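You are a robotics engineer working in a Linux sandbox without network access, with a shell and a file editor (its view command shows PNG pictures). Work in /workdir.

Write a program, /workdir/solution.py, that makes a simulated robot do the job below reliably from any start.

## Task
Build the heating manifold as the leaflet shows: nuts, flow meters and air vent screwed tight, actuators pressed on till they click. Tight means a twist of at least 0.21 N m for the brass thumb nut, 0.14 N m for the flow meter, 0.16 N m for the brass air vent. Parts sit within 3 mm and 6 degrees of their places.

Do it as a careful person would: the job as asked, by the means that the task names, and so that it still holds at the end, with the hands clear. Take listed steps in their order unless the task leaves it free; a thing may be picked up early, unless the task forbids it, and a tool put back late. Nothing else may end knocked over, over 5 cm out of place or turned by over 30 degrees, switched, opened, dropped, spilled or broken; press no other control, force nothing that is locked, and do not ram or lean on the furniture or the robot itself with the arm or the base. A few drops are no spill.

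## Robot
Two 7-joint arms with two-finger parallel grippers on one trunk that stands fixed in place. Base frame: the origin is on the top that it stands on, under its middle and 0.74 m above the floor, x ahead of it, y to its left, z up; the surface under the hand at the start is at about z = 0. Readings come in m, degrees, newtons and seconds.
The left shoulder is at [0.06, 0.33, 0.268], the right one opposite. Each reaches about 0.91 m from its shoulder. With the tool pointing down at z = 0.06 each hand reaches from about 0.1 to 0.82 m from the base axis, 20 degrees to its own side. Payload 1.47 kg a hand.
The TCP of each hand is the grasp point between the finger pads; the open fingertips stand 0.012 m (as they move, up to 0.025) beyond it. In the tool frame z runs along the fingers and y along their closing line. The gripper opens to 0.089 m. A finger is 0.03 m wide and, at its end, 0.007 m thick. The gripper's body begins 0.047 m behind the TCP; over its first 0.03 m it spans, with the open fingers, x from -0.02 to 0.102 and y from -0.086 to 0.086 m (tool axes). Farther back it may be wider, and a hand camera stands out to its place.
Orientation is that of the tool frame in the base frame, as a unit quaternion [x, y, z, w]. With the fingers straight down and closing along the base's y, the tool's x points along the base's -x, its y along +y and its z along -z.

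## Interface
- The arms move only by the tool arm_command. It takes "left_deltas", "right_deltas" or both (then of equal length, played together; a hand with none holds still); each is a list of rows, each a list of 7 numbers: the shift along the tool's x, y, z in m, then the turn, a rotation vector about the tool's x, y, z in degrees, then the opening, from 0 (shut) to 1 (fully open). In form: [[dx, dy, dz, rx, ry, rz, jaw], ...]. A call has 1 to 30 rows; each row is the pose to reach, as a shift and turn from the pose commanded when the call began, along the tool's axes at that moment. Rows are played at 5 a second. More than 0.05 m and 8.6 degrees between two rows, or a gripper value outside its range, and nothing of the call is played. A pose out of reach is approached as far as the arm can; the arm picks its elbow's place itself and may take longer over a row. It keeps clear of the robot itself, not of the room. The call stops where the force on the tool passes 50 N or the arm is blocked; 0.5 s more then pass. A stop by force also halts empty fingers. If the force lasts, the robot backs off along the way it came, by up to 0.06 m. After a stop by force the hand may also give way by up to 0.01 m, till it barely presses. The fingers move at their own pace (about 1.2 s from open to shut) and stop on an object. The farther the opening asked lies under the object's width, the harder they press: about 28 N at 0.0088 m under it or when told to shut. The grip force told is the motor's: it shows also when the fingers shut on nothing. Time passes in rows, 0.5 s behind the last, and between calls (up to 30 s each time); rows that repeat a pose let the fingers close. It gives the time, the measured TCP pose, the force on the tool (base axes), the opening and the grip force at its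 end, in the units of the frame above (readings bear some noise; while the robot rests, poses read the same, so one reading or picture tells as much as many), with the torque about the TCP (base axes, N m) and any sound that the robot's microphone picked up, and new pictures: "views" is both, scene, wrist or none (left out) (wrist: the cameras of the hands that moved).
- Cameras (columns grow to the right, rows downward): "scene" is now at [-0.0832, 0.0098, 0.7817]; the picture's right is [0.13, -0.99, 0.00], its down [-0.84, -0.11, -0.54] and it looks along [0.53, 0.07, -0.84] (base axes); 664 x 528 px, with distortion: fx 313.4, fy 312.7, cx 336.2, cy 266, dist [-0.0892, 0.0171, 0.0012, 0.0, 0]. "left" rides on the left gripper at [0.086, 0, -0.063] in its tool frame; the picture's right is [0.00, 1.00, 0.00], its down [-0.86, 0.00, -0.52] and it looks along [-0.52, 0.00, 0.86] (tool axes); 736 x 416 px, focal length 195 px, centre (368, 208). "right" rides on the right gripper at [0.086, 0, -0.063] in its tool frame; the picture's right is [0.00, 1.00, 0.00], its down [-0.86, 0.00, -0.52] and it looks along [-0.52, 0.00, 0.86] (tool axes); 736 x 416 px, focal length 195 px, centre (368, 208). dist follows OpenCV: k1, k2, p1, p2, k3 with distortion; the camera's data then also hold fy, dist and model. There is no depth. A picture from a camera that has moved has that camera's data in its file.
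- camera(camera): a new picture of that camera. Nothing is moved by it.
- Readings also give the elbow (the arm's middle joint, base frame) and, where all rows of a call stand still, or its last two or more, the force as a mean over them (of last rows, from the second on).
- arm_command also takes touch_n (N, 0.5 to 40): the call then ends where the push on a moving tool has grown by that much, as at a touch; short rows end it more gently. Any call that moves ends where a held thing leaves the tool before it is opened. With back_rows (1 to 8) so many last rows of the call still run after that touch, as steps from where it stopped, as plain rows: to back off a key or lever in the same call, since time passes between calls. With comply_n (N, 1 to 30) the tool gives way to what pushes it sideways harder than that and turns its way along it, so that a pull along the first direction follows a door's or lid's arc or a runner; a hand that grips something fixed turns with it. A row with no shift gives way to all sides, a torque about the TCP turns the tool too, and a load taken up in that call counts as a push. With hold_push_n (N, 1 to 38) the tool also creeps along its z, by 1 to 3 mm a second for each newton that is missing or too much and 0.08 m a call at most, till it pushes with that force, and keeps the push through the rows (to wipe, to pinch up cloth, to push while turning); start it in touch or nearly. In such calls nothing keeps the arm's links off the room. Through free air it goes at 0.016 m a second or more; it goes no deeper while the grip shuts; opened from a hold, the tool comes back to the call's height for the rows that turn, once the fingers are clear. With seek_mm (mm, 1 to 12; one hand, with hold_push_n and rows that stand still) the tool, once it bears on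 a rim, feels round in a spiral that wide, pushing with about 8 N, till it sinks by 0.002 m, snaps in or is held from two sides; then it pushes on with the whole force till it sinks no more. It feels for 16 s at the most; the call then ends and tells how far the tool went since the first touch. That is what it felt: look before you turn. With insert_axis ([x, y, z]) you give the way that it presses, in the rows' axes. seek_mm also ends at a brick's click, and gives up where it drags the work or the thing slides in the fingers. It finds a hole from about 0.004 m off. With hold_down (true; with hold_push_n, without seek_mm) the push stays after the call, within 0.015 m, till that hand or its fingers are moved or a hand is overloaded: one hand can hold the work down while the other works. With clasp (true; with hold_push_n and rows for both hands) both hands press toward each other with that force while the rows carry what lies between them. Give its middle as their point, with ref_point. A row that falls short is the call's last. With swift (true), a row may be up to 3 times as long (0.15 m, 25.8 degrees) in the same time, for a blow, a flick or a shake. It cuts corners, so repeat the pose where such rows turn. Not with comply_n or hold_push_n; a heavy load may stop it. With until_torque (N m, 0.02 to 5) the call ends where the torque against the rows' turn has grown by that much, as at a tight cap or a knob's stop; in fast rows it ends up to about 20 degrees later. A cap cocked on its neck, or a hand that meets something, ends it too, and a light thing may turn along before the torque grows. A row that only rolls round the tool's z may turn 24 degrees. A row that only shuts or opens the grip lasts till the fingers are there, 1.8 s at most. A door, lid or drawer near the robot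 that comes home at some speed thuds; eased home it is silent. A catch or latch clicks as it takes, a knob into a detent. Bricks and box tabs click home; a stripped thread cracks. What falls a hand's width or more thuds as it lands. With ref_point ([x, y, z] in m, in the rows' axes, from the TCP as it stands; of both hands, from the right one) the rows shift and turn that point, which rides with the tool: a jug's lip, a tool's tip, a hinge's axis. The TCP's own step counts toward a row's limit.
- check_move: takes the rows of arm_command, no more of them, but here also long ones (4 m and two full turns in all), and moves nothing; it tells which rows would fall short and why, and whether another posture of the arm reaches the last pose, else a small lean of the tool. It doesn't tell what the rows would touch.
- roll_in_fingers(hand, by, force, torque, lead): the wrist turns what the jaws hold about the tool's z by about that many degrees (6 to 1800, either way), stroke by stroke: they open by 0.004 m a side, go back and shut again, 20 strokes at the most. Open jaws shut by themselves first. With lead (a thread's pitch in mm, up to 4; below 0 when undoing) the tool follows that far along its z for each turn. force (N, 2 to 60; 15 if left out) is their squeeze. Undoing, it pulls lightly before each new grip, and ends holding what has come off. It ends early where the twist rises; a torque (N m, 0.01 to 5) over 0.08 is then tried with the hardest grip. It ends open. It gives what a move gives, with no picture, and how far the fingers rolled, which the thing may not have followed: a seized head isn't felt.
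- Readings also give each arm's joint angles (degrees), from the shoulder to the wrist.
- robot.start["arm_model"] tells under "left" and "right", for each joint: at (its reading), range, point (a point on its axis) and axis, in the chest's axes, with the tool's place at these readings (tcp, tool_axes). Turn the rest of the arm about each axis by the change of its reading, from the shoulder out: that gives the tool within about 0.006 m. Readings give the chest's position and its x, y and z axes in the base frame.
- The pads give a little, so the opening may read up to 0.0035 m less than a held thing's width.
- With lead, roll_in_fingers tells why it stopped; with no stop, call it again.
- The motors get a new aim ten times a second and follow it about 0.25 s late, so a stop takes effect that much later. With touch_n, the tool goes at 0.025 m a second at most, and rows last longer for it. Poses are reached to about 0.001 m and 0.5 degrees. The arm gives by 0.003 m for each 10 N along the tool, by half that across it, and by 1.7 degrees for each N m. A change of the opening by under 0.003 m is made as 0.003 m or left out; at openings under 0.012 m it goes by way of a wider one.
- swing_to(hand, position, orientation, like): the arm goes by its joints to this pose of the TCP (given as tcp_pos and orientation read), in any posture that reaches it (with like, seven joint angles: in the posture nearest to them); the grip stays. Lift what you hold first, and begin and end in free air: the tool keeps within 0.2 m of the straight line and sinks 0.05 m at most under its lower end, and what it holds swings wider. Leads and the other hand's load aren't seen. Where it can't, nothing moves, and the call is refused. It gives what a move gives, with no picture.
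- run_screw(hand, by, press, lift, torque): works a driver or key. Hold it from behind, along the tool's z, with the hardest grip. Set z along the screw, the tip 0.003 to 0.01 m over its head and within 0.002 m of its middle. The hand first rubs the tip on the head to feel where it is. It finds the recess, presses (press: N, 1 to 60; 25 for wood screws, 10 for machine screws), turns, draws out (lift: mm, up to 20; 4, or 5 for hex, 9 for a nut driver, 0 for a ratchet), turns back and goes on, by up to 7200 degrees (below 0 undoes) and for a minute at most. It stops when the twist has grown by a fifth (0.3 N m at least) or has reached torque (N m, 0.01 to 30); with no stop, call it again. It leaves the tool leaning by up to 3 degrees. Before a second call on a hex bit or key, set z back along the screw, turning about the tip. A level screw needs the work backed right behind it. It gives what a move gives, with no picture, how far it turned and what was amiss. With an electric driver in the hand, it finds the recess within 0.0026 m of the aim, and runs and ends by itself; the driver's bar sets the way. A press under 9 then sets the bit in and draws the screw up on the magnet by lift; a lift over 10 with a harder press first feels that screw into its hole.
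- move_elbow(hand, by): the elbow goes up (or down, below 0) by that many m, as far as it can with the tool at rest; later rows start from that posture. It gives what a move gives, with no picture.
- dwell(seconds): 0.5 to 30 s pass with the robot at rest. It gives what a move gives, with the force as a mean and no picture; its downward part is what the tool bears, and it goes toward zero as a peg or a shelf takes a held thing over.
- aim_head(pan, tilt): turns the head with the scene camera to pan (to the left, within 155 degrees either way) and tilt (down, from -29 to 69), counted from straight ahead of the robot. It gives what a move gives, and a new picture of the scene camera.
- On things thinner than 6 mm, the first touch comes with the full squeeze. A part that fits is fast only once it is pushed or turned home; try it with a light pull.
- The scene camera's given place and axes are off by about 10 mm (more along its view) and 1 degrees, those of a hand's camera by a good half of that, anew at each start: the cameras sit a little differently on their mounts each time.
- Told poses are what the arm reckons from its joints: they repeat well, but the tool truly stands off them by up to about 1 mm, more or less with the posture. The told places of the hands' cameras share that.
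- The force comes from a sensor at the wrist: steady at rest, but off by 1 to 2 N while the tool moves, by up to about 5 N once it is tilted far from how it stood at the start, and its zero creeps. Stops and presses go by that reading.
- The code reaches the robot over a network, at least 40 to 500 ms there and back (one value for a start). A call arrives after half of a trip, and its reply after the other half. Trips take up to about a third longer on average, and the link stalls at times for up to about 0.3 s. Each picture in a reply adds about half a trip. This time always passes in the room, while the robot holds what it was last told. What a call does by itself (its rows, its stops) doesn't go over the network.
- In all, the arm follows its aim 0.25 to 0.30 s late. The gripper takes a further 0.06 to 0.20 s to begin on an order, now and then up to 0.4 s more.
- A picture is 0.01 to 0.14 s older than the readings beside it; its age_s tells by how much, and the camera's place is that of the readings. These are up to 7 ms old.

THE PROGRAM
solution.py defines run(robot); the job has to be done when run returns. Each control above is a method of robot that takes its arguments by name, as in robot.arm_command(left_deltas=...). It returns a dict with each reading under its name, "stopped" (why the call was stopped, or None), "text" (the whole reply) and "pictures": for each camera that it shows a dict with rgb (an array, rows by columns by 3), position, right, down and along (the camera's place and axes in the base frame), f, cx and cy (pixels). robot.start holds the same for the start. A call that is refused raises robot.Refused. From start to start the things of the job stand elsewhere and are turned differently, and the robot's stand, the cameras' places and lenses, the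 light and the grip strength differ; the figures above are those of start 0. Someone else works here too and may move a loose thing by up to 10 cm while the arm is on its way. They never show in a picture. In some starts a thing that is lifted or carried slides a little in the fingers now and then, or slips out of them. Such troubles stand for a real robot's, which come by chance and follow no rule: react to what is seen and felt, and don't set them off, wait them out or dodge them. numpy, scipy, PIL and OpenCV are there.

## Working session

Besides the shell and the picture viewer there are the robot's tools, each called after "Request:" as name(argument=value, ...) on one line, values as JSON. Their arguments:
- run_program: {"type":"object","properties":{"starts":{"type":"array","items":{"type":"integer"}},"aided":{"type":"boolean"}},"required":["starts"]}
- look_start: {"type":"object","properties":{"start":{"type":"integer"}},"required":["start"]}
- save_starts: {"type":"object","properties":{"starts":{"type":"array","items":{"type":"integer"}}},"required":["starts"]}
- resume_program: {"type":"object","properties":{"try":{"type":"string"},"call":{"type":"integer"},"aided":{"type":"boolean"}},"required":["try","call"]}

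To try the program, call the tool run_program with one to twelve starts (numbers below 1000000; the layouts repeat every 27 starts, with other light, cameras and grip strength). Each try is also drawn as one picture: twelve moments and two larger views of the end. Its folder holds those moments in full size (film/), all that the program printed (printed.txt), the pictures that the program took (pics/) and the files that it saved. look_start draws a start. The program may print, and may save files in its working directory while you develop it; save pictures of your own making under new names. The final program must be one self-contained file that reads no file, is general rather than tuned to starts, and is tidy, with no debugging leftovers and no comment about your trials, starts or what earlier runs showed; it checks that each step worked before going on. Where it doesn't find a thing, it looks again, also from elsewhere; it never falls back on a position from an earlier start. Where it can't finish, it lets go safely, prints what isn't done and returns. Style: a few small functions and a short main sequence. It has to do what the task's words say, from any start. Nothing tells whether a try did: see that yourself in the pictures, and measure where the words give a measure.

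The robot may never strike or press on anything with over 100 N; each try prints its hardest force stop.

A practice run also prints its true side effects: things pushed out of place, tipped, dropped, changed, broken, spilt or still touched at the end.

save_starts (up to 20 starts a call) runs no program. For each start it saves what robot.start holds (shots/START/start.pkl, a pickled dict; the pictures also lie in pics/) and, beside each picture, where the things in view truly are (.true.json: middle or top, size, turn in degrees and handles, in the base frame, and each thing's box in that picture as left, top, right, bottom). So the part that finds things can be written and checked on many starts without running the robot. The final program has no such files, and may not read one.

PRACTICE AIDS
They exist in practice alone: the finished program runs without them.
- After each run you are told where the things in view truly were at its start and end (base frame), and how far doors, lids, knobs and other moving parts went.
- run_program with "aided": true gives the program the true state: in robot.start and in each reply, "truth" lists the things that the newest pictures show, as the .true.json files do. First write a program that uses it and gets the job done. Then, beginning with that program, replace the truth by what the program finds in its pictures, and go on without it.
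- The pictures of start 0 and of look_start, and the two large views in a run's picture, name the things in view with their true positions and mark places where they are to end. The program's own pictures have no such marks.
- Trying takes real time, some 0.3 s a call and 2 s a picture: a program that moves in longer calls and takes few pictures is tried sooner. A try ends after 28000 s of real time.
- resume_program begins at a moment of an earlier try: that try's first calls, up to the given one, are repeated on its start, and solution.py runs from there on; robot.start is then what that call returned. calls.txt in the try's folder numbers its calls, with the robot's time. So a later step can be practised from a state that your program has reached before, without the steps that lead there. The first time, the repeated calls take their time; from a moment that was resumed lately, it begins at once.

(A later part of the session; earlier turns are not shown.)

View /workdir/tmp/show.png

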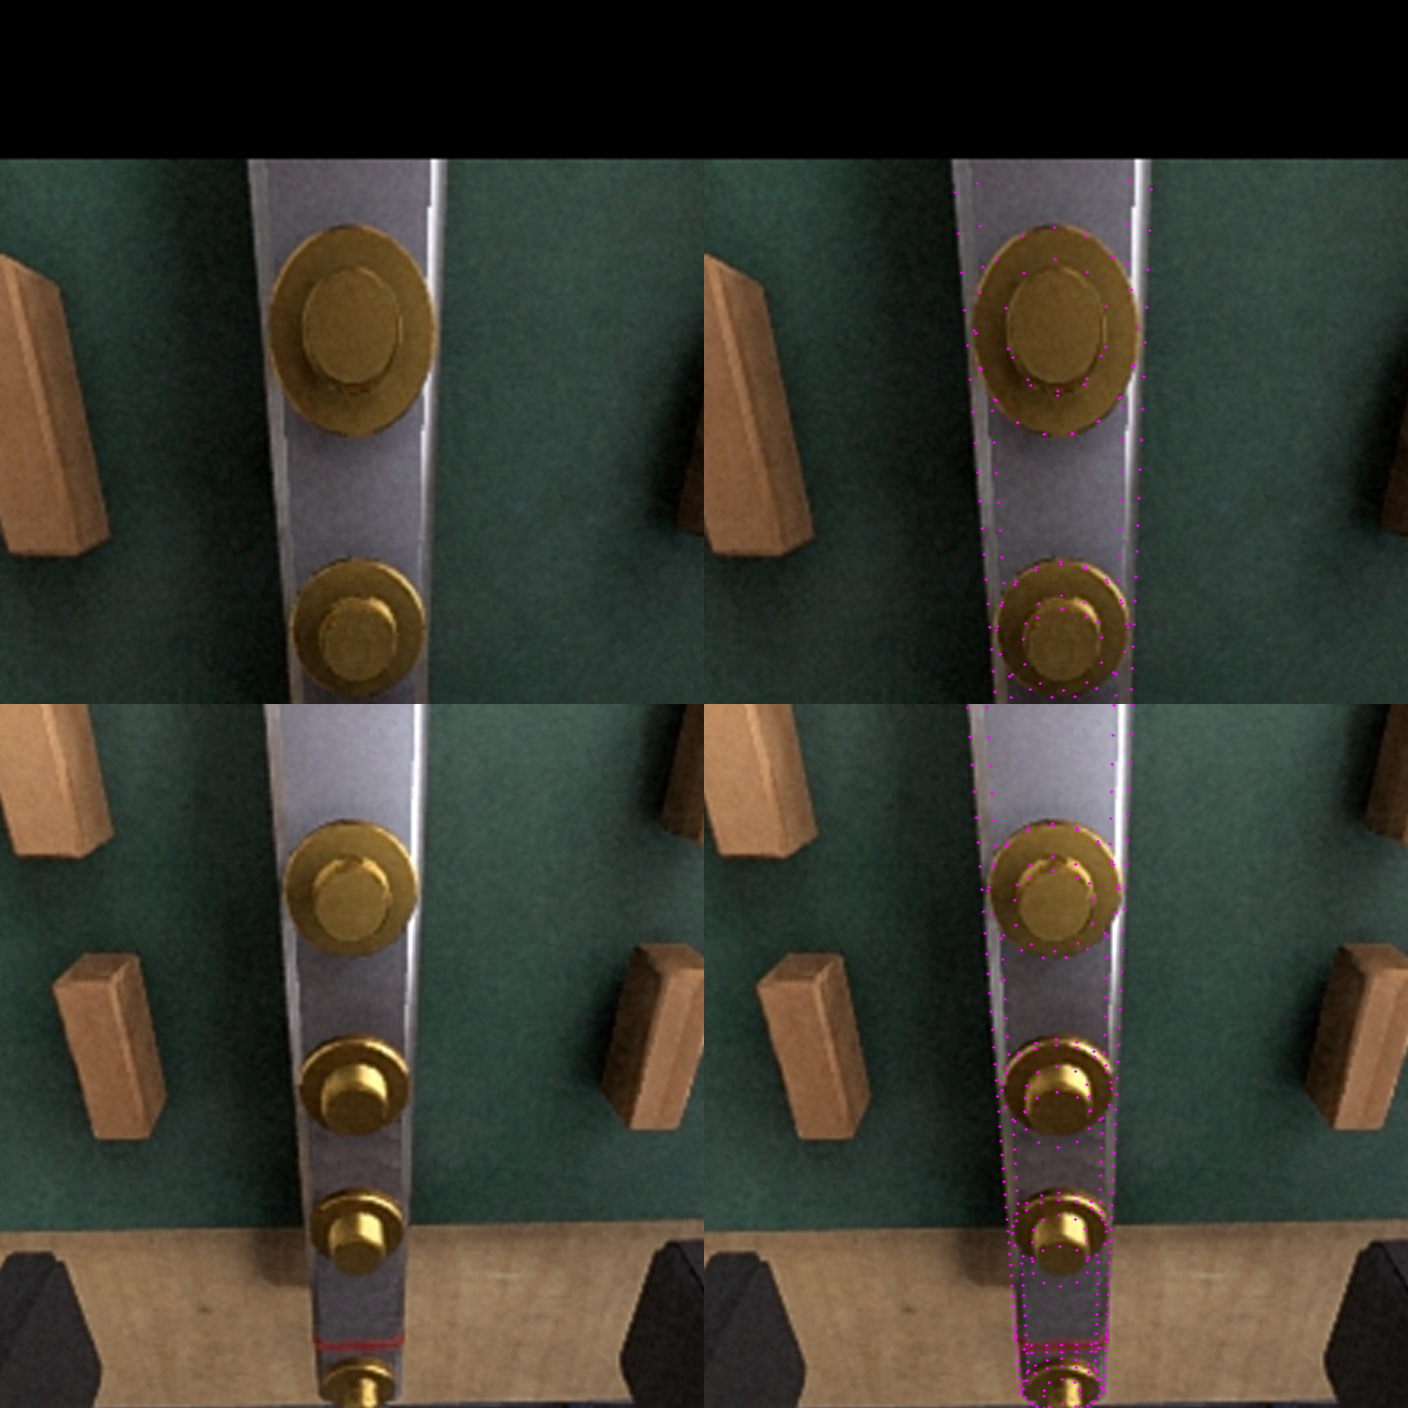

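```bash
cd /workdir; ls; wc -l dev/*.py
```

```text
dev
dev_ctx3a
dev_ctx4a
dev_ctx5a
dev_ctx5b
dev_ctx6a
dev_ctx7a
dev_ctx8a
dev_ctx9a
pics
runs
shots
solution.py
start0
tmp
    50 dev/ba.py
    96 dev/base.py
     3 dev/build.py
    12 dev/data.py
    19 dev/ds.py
    76 dev/ev.py
    16 dev/geo.py
    57 dev/harness.py
    86 dev/p0_head.py
   282 dev/p1_shapes.py
   440 dev/p2_see.py
   262 dev/p3_arm.py
   349 dev/p4_plan.py
   278 dev/p5_work.py
   196 dev/p6_job.py
    28 dev/rec.py
    22 dev/sheet.py
     8 dev/up.py
    21 dev/view.py
  2301 total
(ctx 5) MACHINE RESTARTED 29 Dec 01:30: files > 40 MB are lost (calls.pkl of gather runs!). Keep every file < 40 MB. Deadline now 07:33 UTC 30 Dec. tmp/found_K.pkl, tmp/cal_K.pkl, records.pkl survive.
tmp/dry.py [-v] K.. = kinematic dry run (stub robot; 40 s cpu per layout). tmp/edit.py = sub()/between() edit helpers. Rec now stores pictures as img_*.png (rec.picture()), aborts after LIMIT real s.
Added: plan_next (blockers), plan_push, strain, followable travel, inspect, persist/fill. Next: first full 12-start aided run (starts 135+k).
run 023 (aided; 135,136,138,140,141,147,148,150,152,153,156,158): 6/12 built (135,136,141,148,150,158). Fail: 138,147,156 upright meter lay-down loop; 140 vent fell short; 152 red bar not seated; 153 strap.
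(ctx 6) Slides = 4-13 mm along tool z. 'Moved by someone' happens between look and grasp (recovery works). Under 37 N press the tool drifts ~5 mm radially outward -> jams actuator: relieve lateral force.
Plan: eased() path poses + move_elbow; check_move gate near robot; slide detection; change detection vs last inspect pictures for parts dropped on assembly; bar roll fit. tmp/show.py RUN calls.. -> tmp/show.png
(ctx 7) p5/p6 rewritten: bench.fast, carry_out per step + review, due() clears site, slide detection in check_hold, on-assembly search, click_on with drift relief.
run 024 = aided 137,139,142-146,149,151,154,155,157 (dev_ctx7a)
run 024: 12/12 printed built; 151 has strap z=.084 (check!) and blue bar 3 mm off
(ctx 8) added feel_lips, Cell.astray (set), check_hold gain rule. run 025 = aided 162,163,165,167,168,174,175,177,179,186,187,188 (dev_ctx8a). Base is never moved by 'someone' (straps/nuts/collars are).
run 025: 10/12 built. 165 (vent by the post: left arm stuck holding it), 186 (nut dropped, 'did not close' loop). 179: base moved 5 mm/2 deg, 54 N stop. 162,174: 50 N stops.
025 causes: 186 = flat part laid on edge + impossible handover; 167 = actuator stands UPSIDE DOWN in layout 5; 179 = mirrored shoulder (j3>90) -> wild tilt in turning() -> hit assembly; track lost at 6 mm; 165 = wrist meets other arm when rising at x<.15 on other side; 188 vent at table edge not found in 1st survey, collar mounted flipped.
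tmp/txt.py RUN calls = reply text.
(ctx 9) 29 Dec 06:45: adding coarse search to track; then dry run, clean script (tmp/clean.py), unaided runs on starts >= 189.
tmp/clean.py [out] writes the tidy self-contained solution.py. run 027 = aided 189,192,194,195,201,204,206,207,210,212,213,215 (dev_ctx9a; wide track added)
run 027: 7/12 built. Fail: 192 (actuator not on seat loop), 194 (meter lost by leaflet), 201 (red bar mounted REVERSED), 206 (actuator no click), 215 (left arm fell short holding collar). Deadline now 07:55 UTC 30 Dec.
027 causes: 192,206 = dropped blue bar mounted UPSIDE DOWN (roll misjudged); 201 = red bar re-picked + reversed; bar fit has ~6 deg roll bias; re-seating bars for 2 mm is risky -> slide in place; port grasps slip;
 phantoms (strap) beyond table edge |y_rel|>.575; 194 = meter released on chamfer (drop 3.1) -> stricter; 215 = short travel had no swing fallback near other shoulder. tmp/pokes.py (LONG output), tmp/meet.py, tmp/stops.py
```

```bash
cd /workdir; cat dev/p0_head.py dev/p1_shapes.py
```

```text
"""Builds the heating manifold of the leaflet with two arms, guided by the hand cameras."""
import collections
import contextlib
import copy
import functools
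import heapq
import itertools

import cv2
import numpy as np
from scipy.spatial import cKDTree
from scipy.spatial.transform import Rotation

MM = 0.001
X, Y, Z = np.eye(3)
FULL_OPEN = 0.0888


class Trouble(Exception):
    """A step did not work out; whoever catches this looks again and tries anew."""


# ---------------------------------------------------------------- poses

def unit(v):
    return v / (np.linalg.norm(v, axis=-1, keepdims=True) + 1e-12)


def spin(axis, degrees):
    return cv2.Rodrigues(unit(np.asarray(axis, float)) * np.radians(degrees))[0]


def rotvec(R):
    return Rotation.from_matrix(R).as_rotvec()


def angle(a, b):
    return np.degrees(np.arccos(np.clip(unit(a) @ unit(b), -1, 1)))


def turn_onto(a, b):
    """The shortest turn that takes direction a to direction b."""
    axis = np.cross(a, b)
    if np.linalg.norm(axis) < 1e-9:
        axis = np.cross(a, X if abs(unit(a)[0]) < 0.9 else Y)
    return spin(axis, angle(a, b))


class Pose:
    def __init__(self, p=(0, 0, 0), R=np.eye(3)):
        self.p, self.R = np.array(p, float), np.array(R, float)

    def __matmul__(self, other):
        return Pose(self.p + self.R @ other.p, self.R @ other.R)

    def __call__(self, points):
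        return np.asarray(points) @ self.R.T + self.p

    def inv(self):
        return Pose(-self.R.T @ self.p, self.R.T)

    def local(self, points):
        return (np.asarray(points) - self.p) @ self.R

    def shifted(self, by):
        return Pose(self.p + by, self.R)

    def nudged(self, step):
        """Shifted by step[:3] and turned by the rotation vector step[3:], both in its own axes."""
        return self @ Pose(step[:3], cv2.Rodrigues(np.array(step[3:], float))[0])

    def back(self, by):
        return self.shifted(-by * self.axis)

    def step_to(self, other):
        return np.r_[self.local(other.p), rotvec(self.R.T @ other.R)]

    @property
    def axis(self):
        return self.R[:, 2]


def pointing_down(heading, lean=0.0):
    """Tool axes. At heading 0 the camera is on the robot's side; a lean above 0 lowers the camera."""
    return spin(Z, heading) @ spin(Y, -lean).T @ np.diag([-1.0, 1.0, -1.0])


# ---------------------------------------------------------------- shapes (given in mm, kept in m)

class Round:
    """A piece turned about an upright axis; `bore` hollows it and `taper` is its radius at the top."""

    def __init__(self, look, bottom, top, radius, taper=None, bore=0.0, x=0.0, y=0.0):
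        self.look, self.centre = look, np.array([x, y, 0]) * MM
        self.bottom, self.top, self.bore = bottom * MM, top * MM, bore * MM
        self.radii = np.array([radius, taper or radius]) * MM
        self.flat = top - bottom < 0.5

    def circle(self, radius, z, spacing):
        count = max(8, int(2 * np.pi * radius / spacing))
        a = np.arange(count) * 2 * np.pi / count
        out = np.stack([np.cos(a), np.sin(a), 0 * a], 1)
        return self.centre + out * radius + Z * z, out

    def creases(self, spacing):
        rims = [(self.radii[1], self.top)] + [(self.radii[0], self.bottom)] * (not self.flat)
        rims += [(self.bore, z) for _, z in rims if self.bore]
        return [(p, np.cross(Z, out)) for p, out in (self.circle(r, z, spacing) for r, z in rims)]

    def limbs(self, eye, spacing):
        if self.top - self.bottom < 4 * MM:
            return []
        count = max(2, int((self.top - self.bottom) / spacing))
        share = (np.arange(count)[:, None] + 0.5) / count
        dx, dy = (eye - self.centre)[:2]
        half = np.arccos(min(1.0, self.radii[0] / (np.hypot(dx, dy) + 1e-9)))
        found = []
        for a in np.arctan2(dy, dx) + np.array([half, -half]):
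            low, high = (np.array([r * np.cos(a), r * np.sin(a), z]) for r, z in zip(self.radii, (self.bottom, self.top)))
            found.append((self.centre + low + share * (high - low), np.tile(unit(high - low), (count, 1))))
        return found

    def skin(self, spacing):
        found = []
        count = int(np.ceil((self.top - self.bottom) / spacing)) * (not self.flat)
        for share in (np.arange(count) + 0.5) / max(count, 1):
            radius = self.radii @ [1 - share, share]
            p, out = self.circle(radius, self.bottom + share * (self.top - self.bottom), spacing)
            found.append((p, out, 2 * np.pi * radius * (self.top - self.bottom) / count / len(p)))
        for outer, z, way in [(self.radii[1], self.top, Z), (self.radii[0], self.bottom, -Z)][:2 - self.flat]:
            count = int(np.ceil((outer - self.bore) / spacing))
            for radius in self.bore + (np.arange(count) + 0.5) / count * (outer - self.bore):
                p, out = self.circle(radius, z, spacing)
                found.append((p, 0 * out + way, 2 * np.pi * radius * (outer - self.bore) / count / len(p)))
        return found

    def span(self, start, way, radius):
        s = start[:, :2] - self.centre[:2]
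        a, b = (way[:, :2] ** 2).sum(1) + 1e-18, (s * way[:, :2]).sum(1)
        root = np.sqrt(np.maximum(b * b - a * ((s * s).sum(1) - radius ** 2), 0))
        return (-b - root) / a, (-b + root) / a

    def cuts(self, start, way, slack):
        """Which of the segments from start to start + way pass through this piece."""
        if self.flat:
            return np.zeros(len(start), bool)
        enter, leave = self.span(start, way, self.radii.min() - slack)
        t = (np.array([[self.bottom + slack], [self.top - slack]]) - start[:, 2]) / (way[:, 2] + 1e-12)
        enter, leave = np.maximum(np.maximum(enter, t.min(0)), 0), np.minimum(np.minimum(leave, t.max(0)), 1)
        if not self.bore:
            return enter < leave
        inner = self.span(start, way, self.bore + slack)
        return (enter < leave) & ((enter < inner[0]) | (leave > inner[1]))

    def distance(self, points):
        out = np.linalg.norm((points - self.centre)[..., :2], axis=-1) - self.radii.max()
        over = np.abs(points[..., 2] - (self.top + self.bottom) / 2) - (self.top - self.bottom) / 2
        return np.hypot(np.maximum(out, 0), np.maximum(over, 0)) + np.minimum(np.maximum(out, over), 0)


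class Block:
    """A box; one without thickness is a printed patch. Only sharp ones are fitted by their edges."""

    def __init__(self, look, xs, ys, zs, sharp=True):
        self.look, self.sharp = look, sharp
        self.low, self.high = np.sort([xs, ys, zs], axis=1).T * MM
        self.size = self.high - self.low

    def grid(self, axes, spacing):
        """Points spread along the given axes, at both ends of the others."""
        ticks = []
        for k in range(3):
            count = max(1, int(round(self.size[k] / spacing)))
            spread = self.low[k] + (np.arange(count) + 0.5) / count * self.size[k]
            ticks.append(spread if k in axes else np.unique([self.low[k], self.high[k]]))
        return np.stack(np.meshgrid(*ticks), -1).reshape(-1, 3)

    def creases(self, spacing):
        lines = [(self.grid([k], spacing), k) for k in range(3) if self.size[k] > 2.5 * MM and self.sharp]
        return [(p, 0 * p + np.eye(3)[k]) for p, k in lines]

    def limbs(self, eye, spacing):
        return []

    def skin(self, spacing):
        found = []
        for k in range(3):
            across = [j for j in range(3) if j != k]
            if self.size[across].min() > 0:
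                p = self.grid(across, spacing)
                side = np.sign(p[:, [k]] - (self.low + self.high)[k] / 2) if self.size[k] else np.sign(p[:, [k]])
                found.append((p, side * np.eye(3)[k], self.size[across].prod() * (1 + bool(self.size[k])) / len(p)))
        return found

    def cuts(self, start, way, slack):
        if self.size.min() <= 2 * slack:
            return np.zeros(len(start), bool)
        t = (np.array([self.low + slack, self.high - slack])[:, None] - start) / (way + 1e-12)
        return np.maximum(t.min(0).max(1), 0) < np.minimum(t.max(0).min(1), 1)

    def distance(self, points):
        out = np.abs(points - (self.low + self.high) / 2) - self.size / 2
        return np.linalg.norm(np.maximum(out, 0), axis=-1) + np.minimum(out.max(-1), 0)


class Shape:
    """Pieces in one frame; a later piece covers the skin of an earlier one."""

    def __init__(self, *pieces, spacing=3.0):
        self.pieces, self.spacing = pieces, spacing * MM
        self.creases = [line for piece in pieces for line in piece.creases(self.spacing)]
        points, normals, areas, looks = [], [], [], []
        for k, piece in enumerate(pieces):
            for p, n, area in piece.skin(1.4 * self.spacing):
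                bare = np.ones(len(p), bool)
                for j, other in enumerate(pieces):
                    if j != k:
                        bare &= other.distance(p + n * 0.3 * MM * (j < k)) > 0.1 * MM * (j > k)
                points.append(p[bare])
                normals.append(n[bare])
                areas += [area] * bare.sum()
                looks += [piece.look] * bare.sum()
        self.points, self.normals = np.vstack(points), np.vstack(normals)
        self.areas, self.looks = np.array(areas), np.array(looks)
        self.corners = np.vstack([self.points] + [p for p, _ in self.creases])
        self.middle = (self.corners.min(0) + self.corners.max(0)) / 2
        self.reach = np.linalg.norm(self.corners - self.middle, axis=1).max()

    def hides(self, points, eye, slack=0.3 * MM):
        return np.any([piece.cuts(points, eye - points, slack) for piece in self.pieces if piece.look != "clear"], 0)

    def distance(self, points):
        return np.min([piece.distance(points) for piece in self.pieces], 0)

    def upper_side(self, pose):
        """The skin that shows from above in this pose: its points, their shares of it, and their looks."""
        shares = self.areas * (self.normals @ pose.R[2])
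        shown = (shares > 0.3 * self.areas) & ~self.hides(self.points, pose.local(Z))
        return pose(self.points[shown]), shares[shown] / shares[shown].sum(), self.looks[shown]

    def outline(self, eye):
        """Points and directions of the edges that show from the eye."""
        lines = self.creases + [line for piece in self.pieces for line in piece.limbs(eye, self.spacing)]
        points, tangents = (np.vstack(part) for part in zip(*lines))
        shown = ~self.hides(points, eye)
        return points[shown], tangents[shown]


def bar_shape(colour):
    """Along x lies the bar, with the thermometer well at +x; z points up from its axis."""
    pieces = [Block("steel", (-142, 142), (-16, 16), (-12, 12)), Block("steel", (-142, 142), (-12, 12), (-16, 16)),
              Block("steel", (-142, 142), (-14.3, 14.3), (-14.3, 14.3), sharp=False),
              Round("brass", 16, 37, 9, bore=4, x=WELL), Round("brass", 16, 19, 14, x=VENT_PORT)]
    pieces.append(Round("brass", 19, 28, 6.5, x=VENT_PORT) if colour == "red" else Round("brass", 19, 25, 9, x=VENT_PORT))
    for x in PORTS:
        pieces += [Round("brass", -38, -16, 10, x=x), Round("brass", 16, 19, 14, x=x)]
        pieces.append(Round("brass", 19, 31, 8, x=x) if colour == "red" else Round("brass", 19, 31, 12.5, x=x))
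    for s in (-1, 1):
        pieces += [Block("brass", (142 * s, 155 * s), (-14, 14), (-12, 12), sharp=False),
                   Block(colour, (-70, 70), (16 * s, 16 * s), (-6, 6)),
                   Block(colour, (105 * s, 109 * s), (-13, 13), (16.3, 16.3))]
        pieces += [Block(colour, (105 * s, 109 * s), (y, y), (-12, 12)) for y in (-16.3, 16.3)]
    return Shape(*pieces, spacing=5)


def base_shape():
    """The origin is the middle of the plate's top."""
    pieces = [Block("plate", (-85, 85), (-150, 150), (-6, 0))]
    for s, colour in ((1, "red"), (-1, "blue")):
        pieces += [Block(colour, (69 * s, 81 * s), (-70, 70), (0.2, 0.2)), Block(colour, (7 * s, 21 * s), (-25, 25), (0.2, 0.2)),
                   Block("steel", (-71, 71), (78 * s, 98 * s), (0, 31), sharp=False), Round("steel", 31, 90, 3, y=STUD * s)]
        pieces += [Block("steel", (x, x + 6), (78 * s, 98 * s), (31, 50), sharp=False) for x in (-67.5, -28.5, 22.5, 61.5)]
    return Shape(*pieces, spacing=5)


def thermometer_shape(colour):
    return Shape(Round("steel", 0, 21, 3.5), Round(colour, 21, 31, 18), Round("white", 31, 31, 15.2))


def fingertip(opening):
    """How far the fingertips stand beyond the TCP: they swing on 55 mm links."""
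    return np.sqrt(0.055 ** 2 - (opening / 2 - 0.009) ** 2) - 0.030


@functools.cache
def hand_shape(width, opening):
    """The hand with its camera, and the room that its fingers sweep between the two openings."""
    tip, inner, outer = fingertip(width) / MM, width / 2 / MM, opening / 2 / MM
    pieces = [Block("white", (-34, 34), (-54, 54), (-100, -47)), Round("white", -240, -100, 45)]
    for s in (-1, 1):
        pieces += [Block("black", (-half, half), (s * inner, s * (outer + thick)), (tip - far, tip - near))
                   for half, thick, near, far in ((15, 7, 0, 14), (15, 12, 14, 42), (16, 22, 42, 56), (12, 36, 56, 66), (12, 50, 66, 85))]
    return Shape(*pieces, Block("clear", (34, 102), (-30, 30), (-90, -47)), spacing=6)


def fixtures_shape():
    """What is fixed to the bench around the base: rests for the bars, pegs for the thermometers, and a label."""
    rests = [Block("wood", (x - 8, x + 8), (y - 28, y + 28), (-6, 20)) for x in (-88, 88) for y in (244, 334)]
    pegs = [Round("wood", -6, 20, 11, x=70, y=y) for y in (-292, -362)]
    return Shape(*rests, *pegs, Block("white", (265, 305), (-410, -245), (-7, -5)))


PORTS, WELL, VENT_PORT, STUD, BAR_OFFSET = (-50, 0, 50), 127, -127, 88, 45
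MAT_TOP, PLATE_TOP = 0.009, 0.015
SHAPES = {
    "base": base_shape(),
    "stripes": Shape(*(piece for piece in base_shape().pieces if piece.look in ("red", "blue"))),
    "fixtures": fixtures_shape(),
    "leaflet": Shape(Block("white", (0, 150), (-214, 214), (-10, 305)), spacing=8),
    "robot": Shape(Round("black", 0, 400, 32), Round("black", 0, 12, 55), *(Round("white", 0, top, radius, x=60, y=y)
                   for y in (-330, 330) for top, radius in ((12, 66), (330, 50))),
                   *(Block("white", (-40, 20), (y - 30, y + 30), (0, 70)) for y in (-330, 330)), spacing=8),
    "red bar": bar_shape("red"),
    "blue bar": bar_shape("blue"),
    "strap": Shape(Block("steel", (-66, 66), (-10, 10), (0, 10)), Block("steel", (-66, -62), (-10, 10), (-5, 0), False),
                   Block("steel", (62, 66), (-10, 10), (-5, 0), False), Round("black", 10, 10, 4)),
    "nut": Shape(Round("brass", 0, 5.5, 7), Round("brass", 5.5, 14, 14), Round("black", 14, 14, 2.5)),
    "meter": Shape(Round("brass", 0, 15, 12.5), Round("black", 15, 27, 9.5), Round("clear", 27, 62, 7)),
    "collar": Shape(Round("red", 0, 13, 15.3, bore=9.8)),
    "vent": Shape(Round("brass", 0, 14, 11.5), Round("brass", 14, 47, 15), Round("black", 47, 56, 4.2)),
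    "actuator": Shape(Round("grey", 0, 8.2, 17.8, bore=12.5), Round("white", 8.2, 31, 21), Round("grey", 7.5, 8.2, 12.5),
                      Round("grey", 31, 34.2, 21), Round("white", 34.2, 45.5, 21), Round("white", 45.5, 50, 21, 17), Round("blue", 50, 51, 9.2)),
    "red thermometer": thermometer_shape("red"),
    "blue thermometer": thermometer_shape("blue"),
}

PARTS = {"red bar": 1, "blue bar": 1, "strap": 2, "nut": 2, "meter": 3, "collar": 3, "vent": 1, "actuator": 3,
         "red thermometer": 1, "blue thermometer": 1}
BARS = ("red bar", "blue bar")
ROUND = set(PARTS) - {*BARS, "strap"}
RINGS = ("nut", "collar")

# The ways in which a thing can rest, each with the headings that look different.
UPRIGHT, UPSIDE_DOWN, AROUND, LEANING = (np.eye(3), [0]), (spin(Y, 180), [0]), range(0, 360, 20), 35
RESTS = {"base": [UPRIGHT], "strap": [(np.eye(3), range(0, 180, 6))],
         "nut": [UPRIGHT, (spin(Y, LEANING), AROUND[::2])], "collar": [UPRIGHT, (spin(Y, LEANING), AROUND[::2])],
         "meter": [UPRIGHT, (spin(Y, 97), AROUND)], "vent": [UPRIGHT, (spin(Y, 90), AROUND)],
         "actuator": [UPRIGHT, UPSIDE_DOWN, (spin(Y, 90), AROUND)]}
for colour in ("red", "blue"):
    RESTS[colour + " bar"] = [(spin(X, roll), range(0, 360, 5)) for roll in (0, 90, -90)]
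    RESTS[colour + " thermometer"] = [UPRIGHT, (spin(Y, 53), AROUND[::2]), UPSIDE_DOWN]

# Further ways in which a part may lie once it has gone astray. A strap on its back is not looked for: only touch tells it from an upright one.
ON_EDGE = (spin(Y, 90), AROUND[::2])
TUMBLED = {"nut": [UPSIDE_DOWN, ON_EDGE], "collar": [ON_EDGE],
           "red thermometer": [ON_EDGE], "blue thermometer": [ON_EDGE], "strap": [(spin(X, 90), range(0, 360, 6)), (spin(X, 180), [])]}


# ---------------------------------------------------------------- the leaflet

Seat = collections.namedtuple("Seat", "kind support x y z turn", defaults=[0])
LEAFLET = [
    [Seat("red bar", "base", 45, 0, 46, -90), Seat("blue bar", "base", -45, 0, 46, -90)],
    [Seat("strap", "base", 0, y, 62.5) for y in (STUD, -STUD)],
    [Seat("nut", "base", 0, y, 72.5) for y in (STUD, -STUD)],
    [Seat("meter", "red bar", x, 0, 20) for x in PORTS],
    [Seat("collar", "red bar", x, 0, 34.5) for x in PORTS],
    [Seat("vent", "red bar", VENT_PORT, 0, 20)],
    [Seat("actuator", "blue bar", x, 0, 20) for x in PORTS],
    [Seat(colour + " thermometer", colour + " bar", WELL, 0, 18) for colour in ("red", "blue")],
]

# How a part goes on: the heights (mm) over its final place at which it meets the rim of its seat and at which it
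# rests once it has slid on; for a thread, the pitch (mm) and the twist (N m) that counts as tight.
Joint = collections.namedtuple("Joint", "rim rest pitch tight", defaults=[0, 0, 0])
JOINTS = {"red bar": Joint(20), "blue bar": Joint(20), "strap": Joint(25.5), "nut": Joint(15.5, 5.5, 1.0, 0.21),
          "meter": Joint(10, 5, 1.5, 0.14), "collar": Joint(48), "vent": Joint(10, 5, 1.5, 0.16), "actuator": Joint(10, 2),
          "red thermometer": Joint(19), "blue thermometer": Joint(19)}
```

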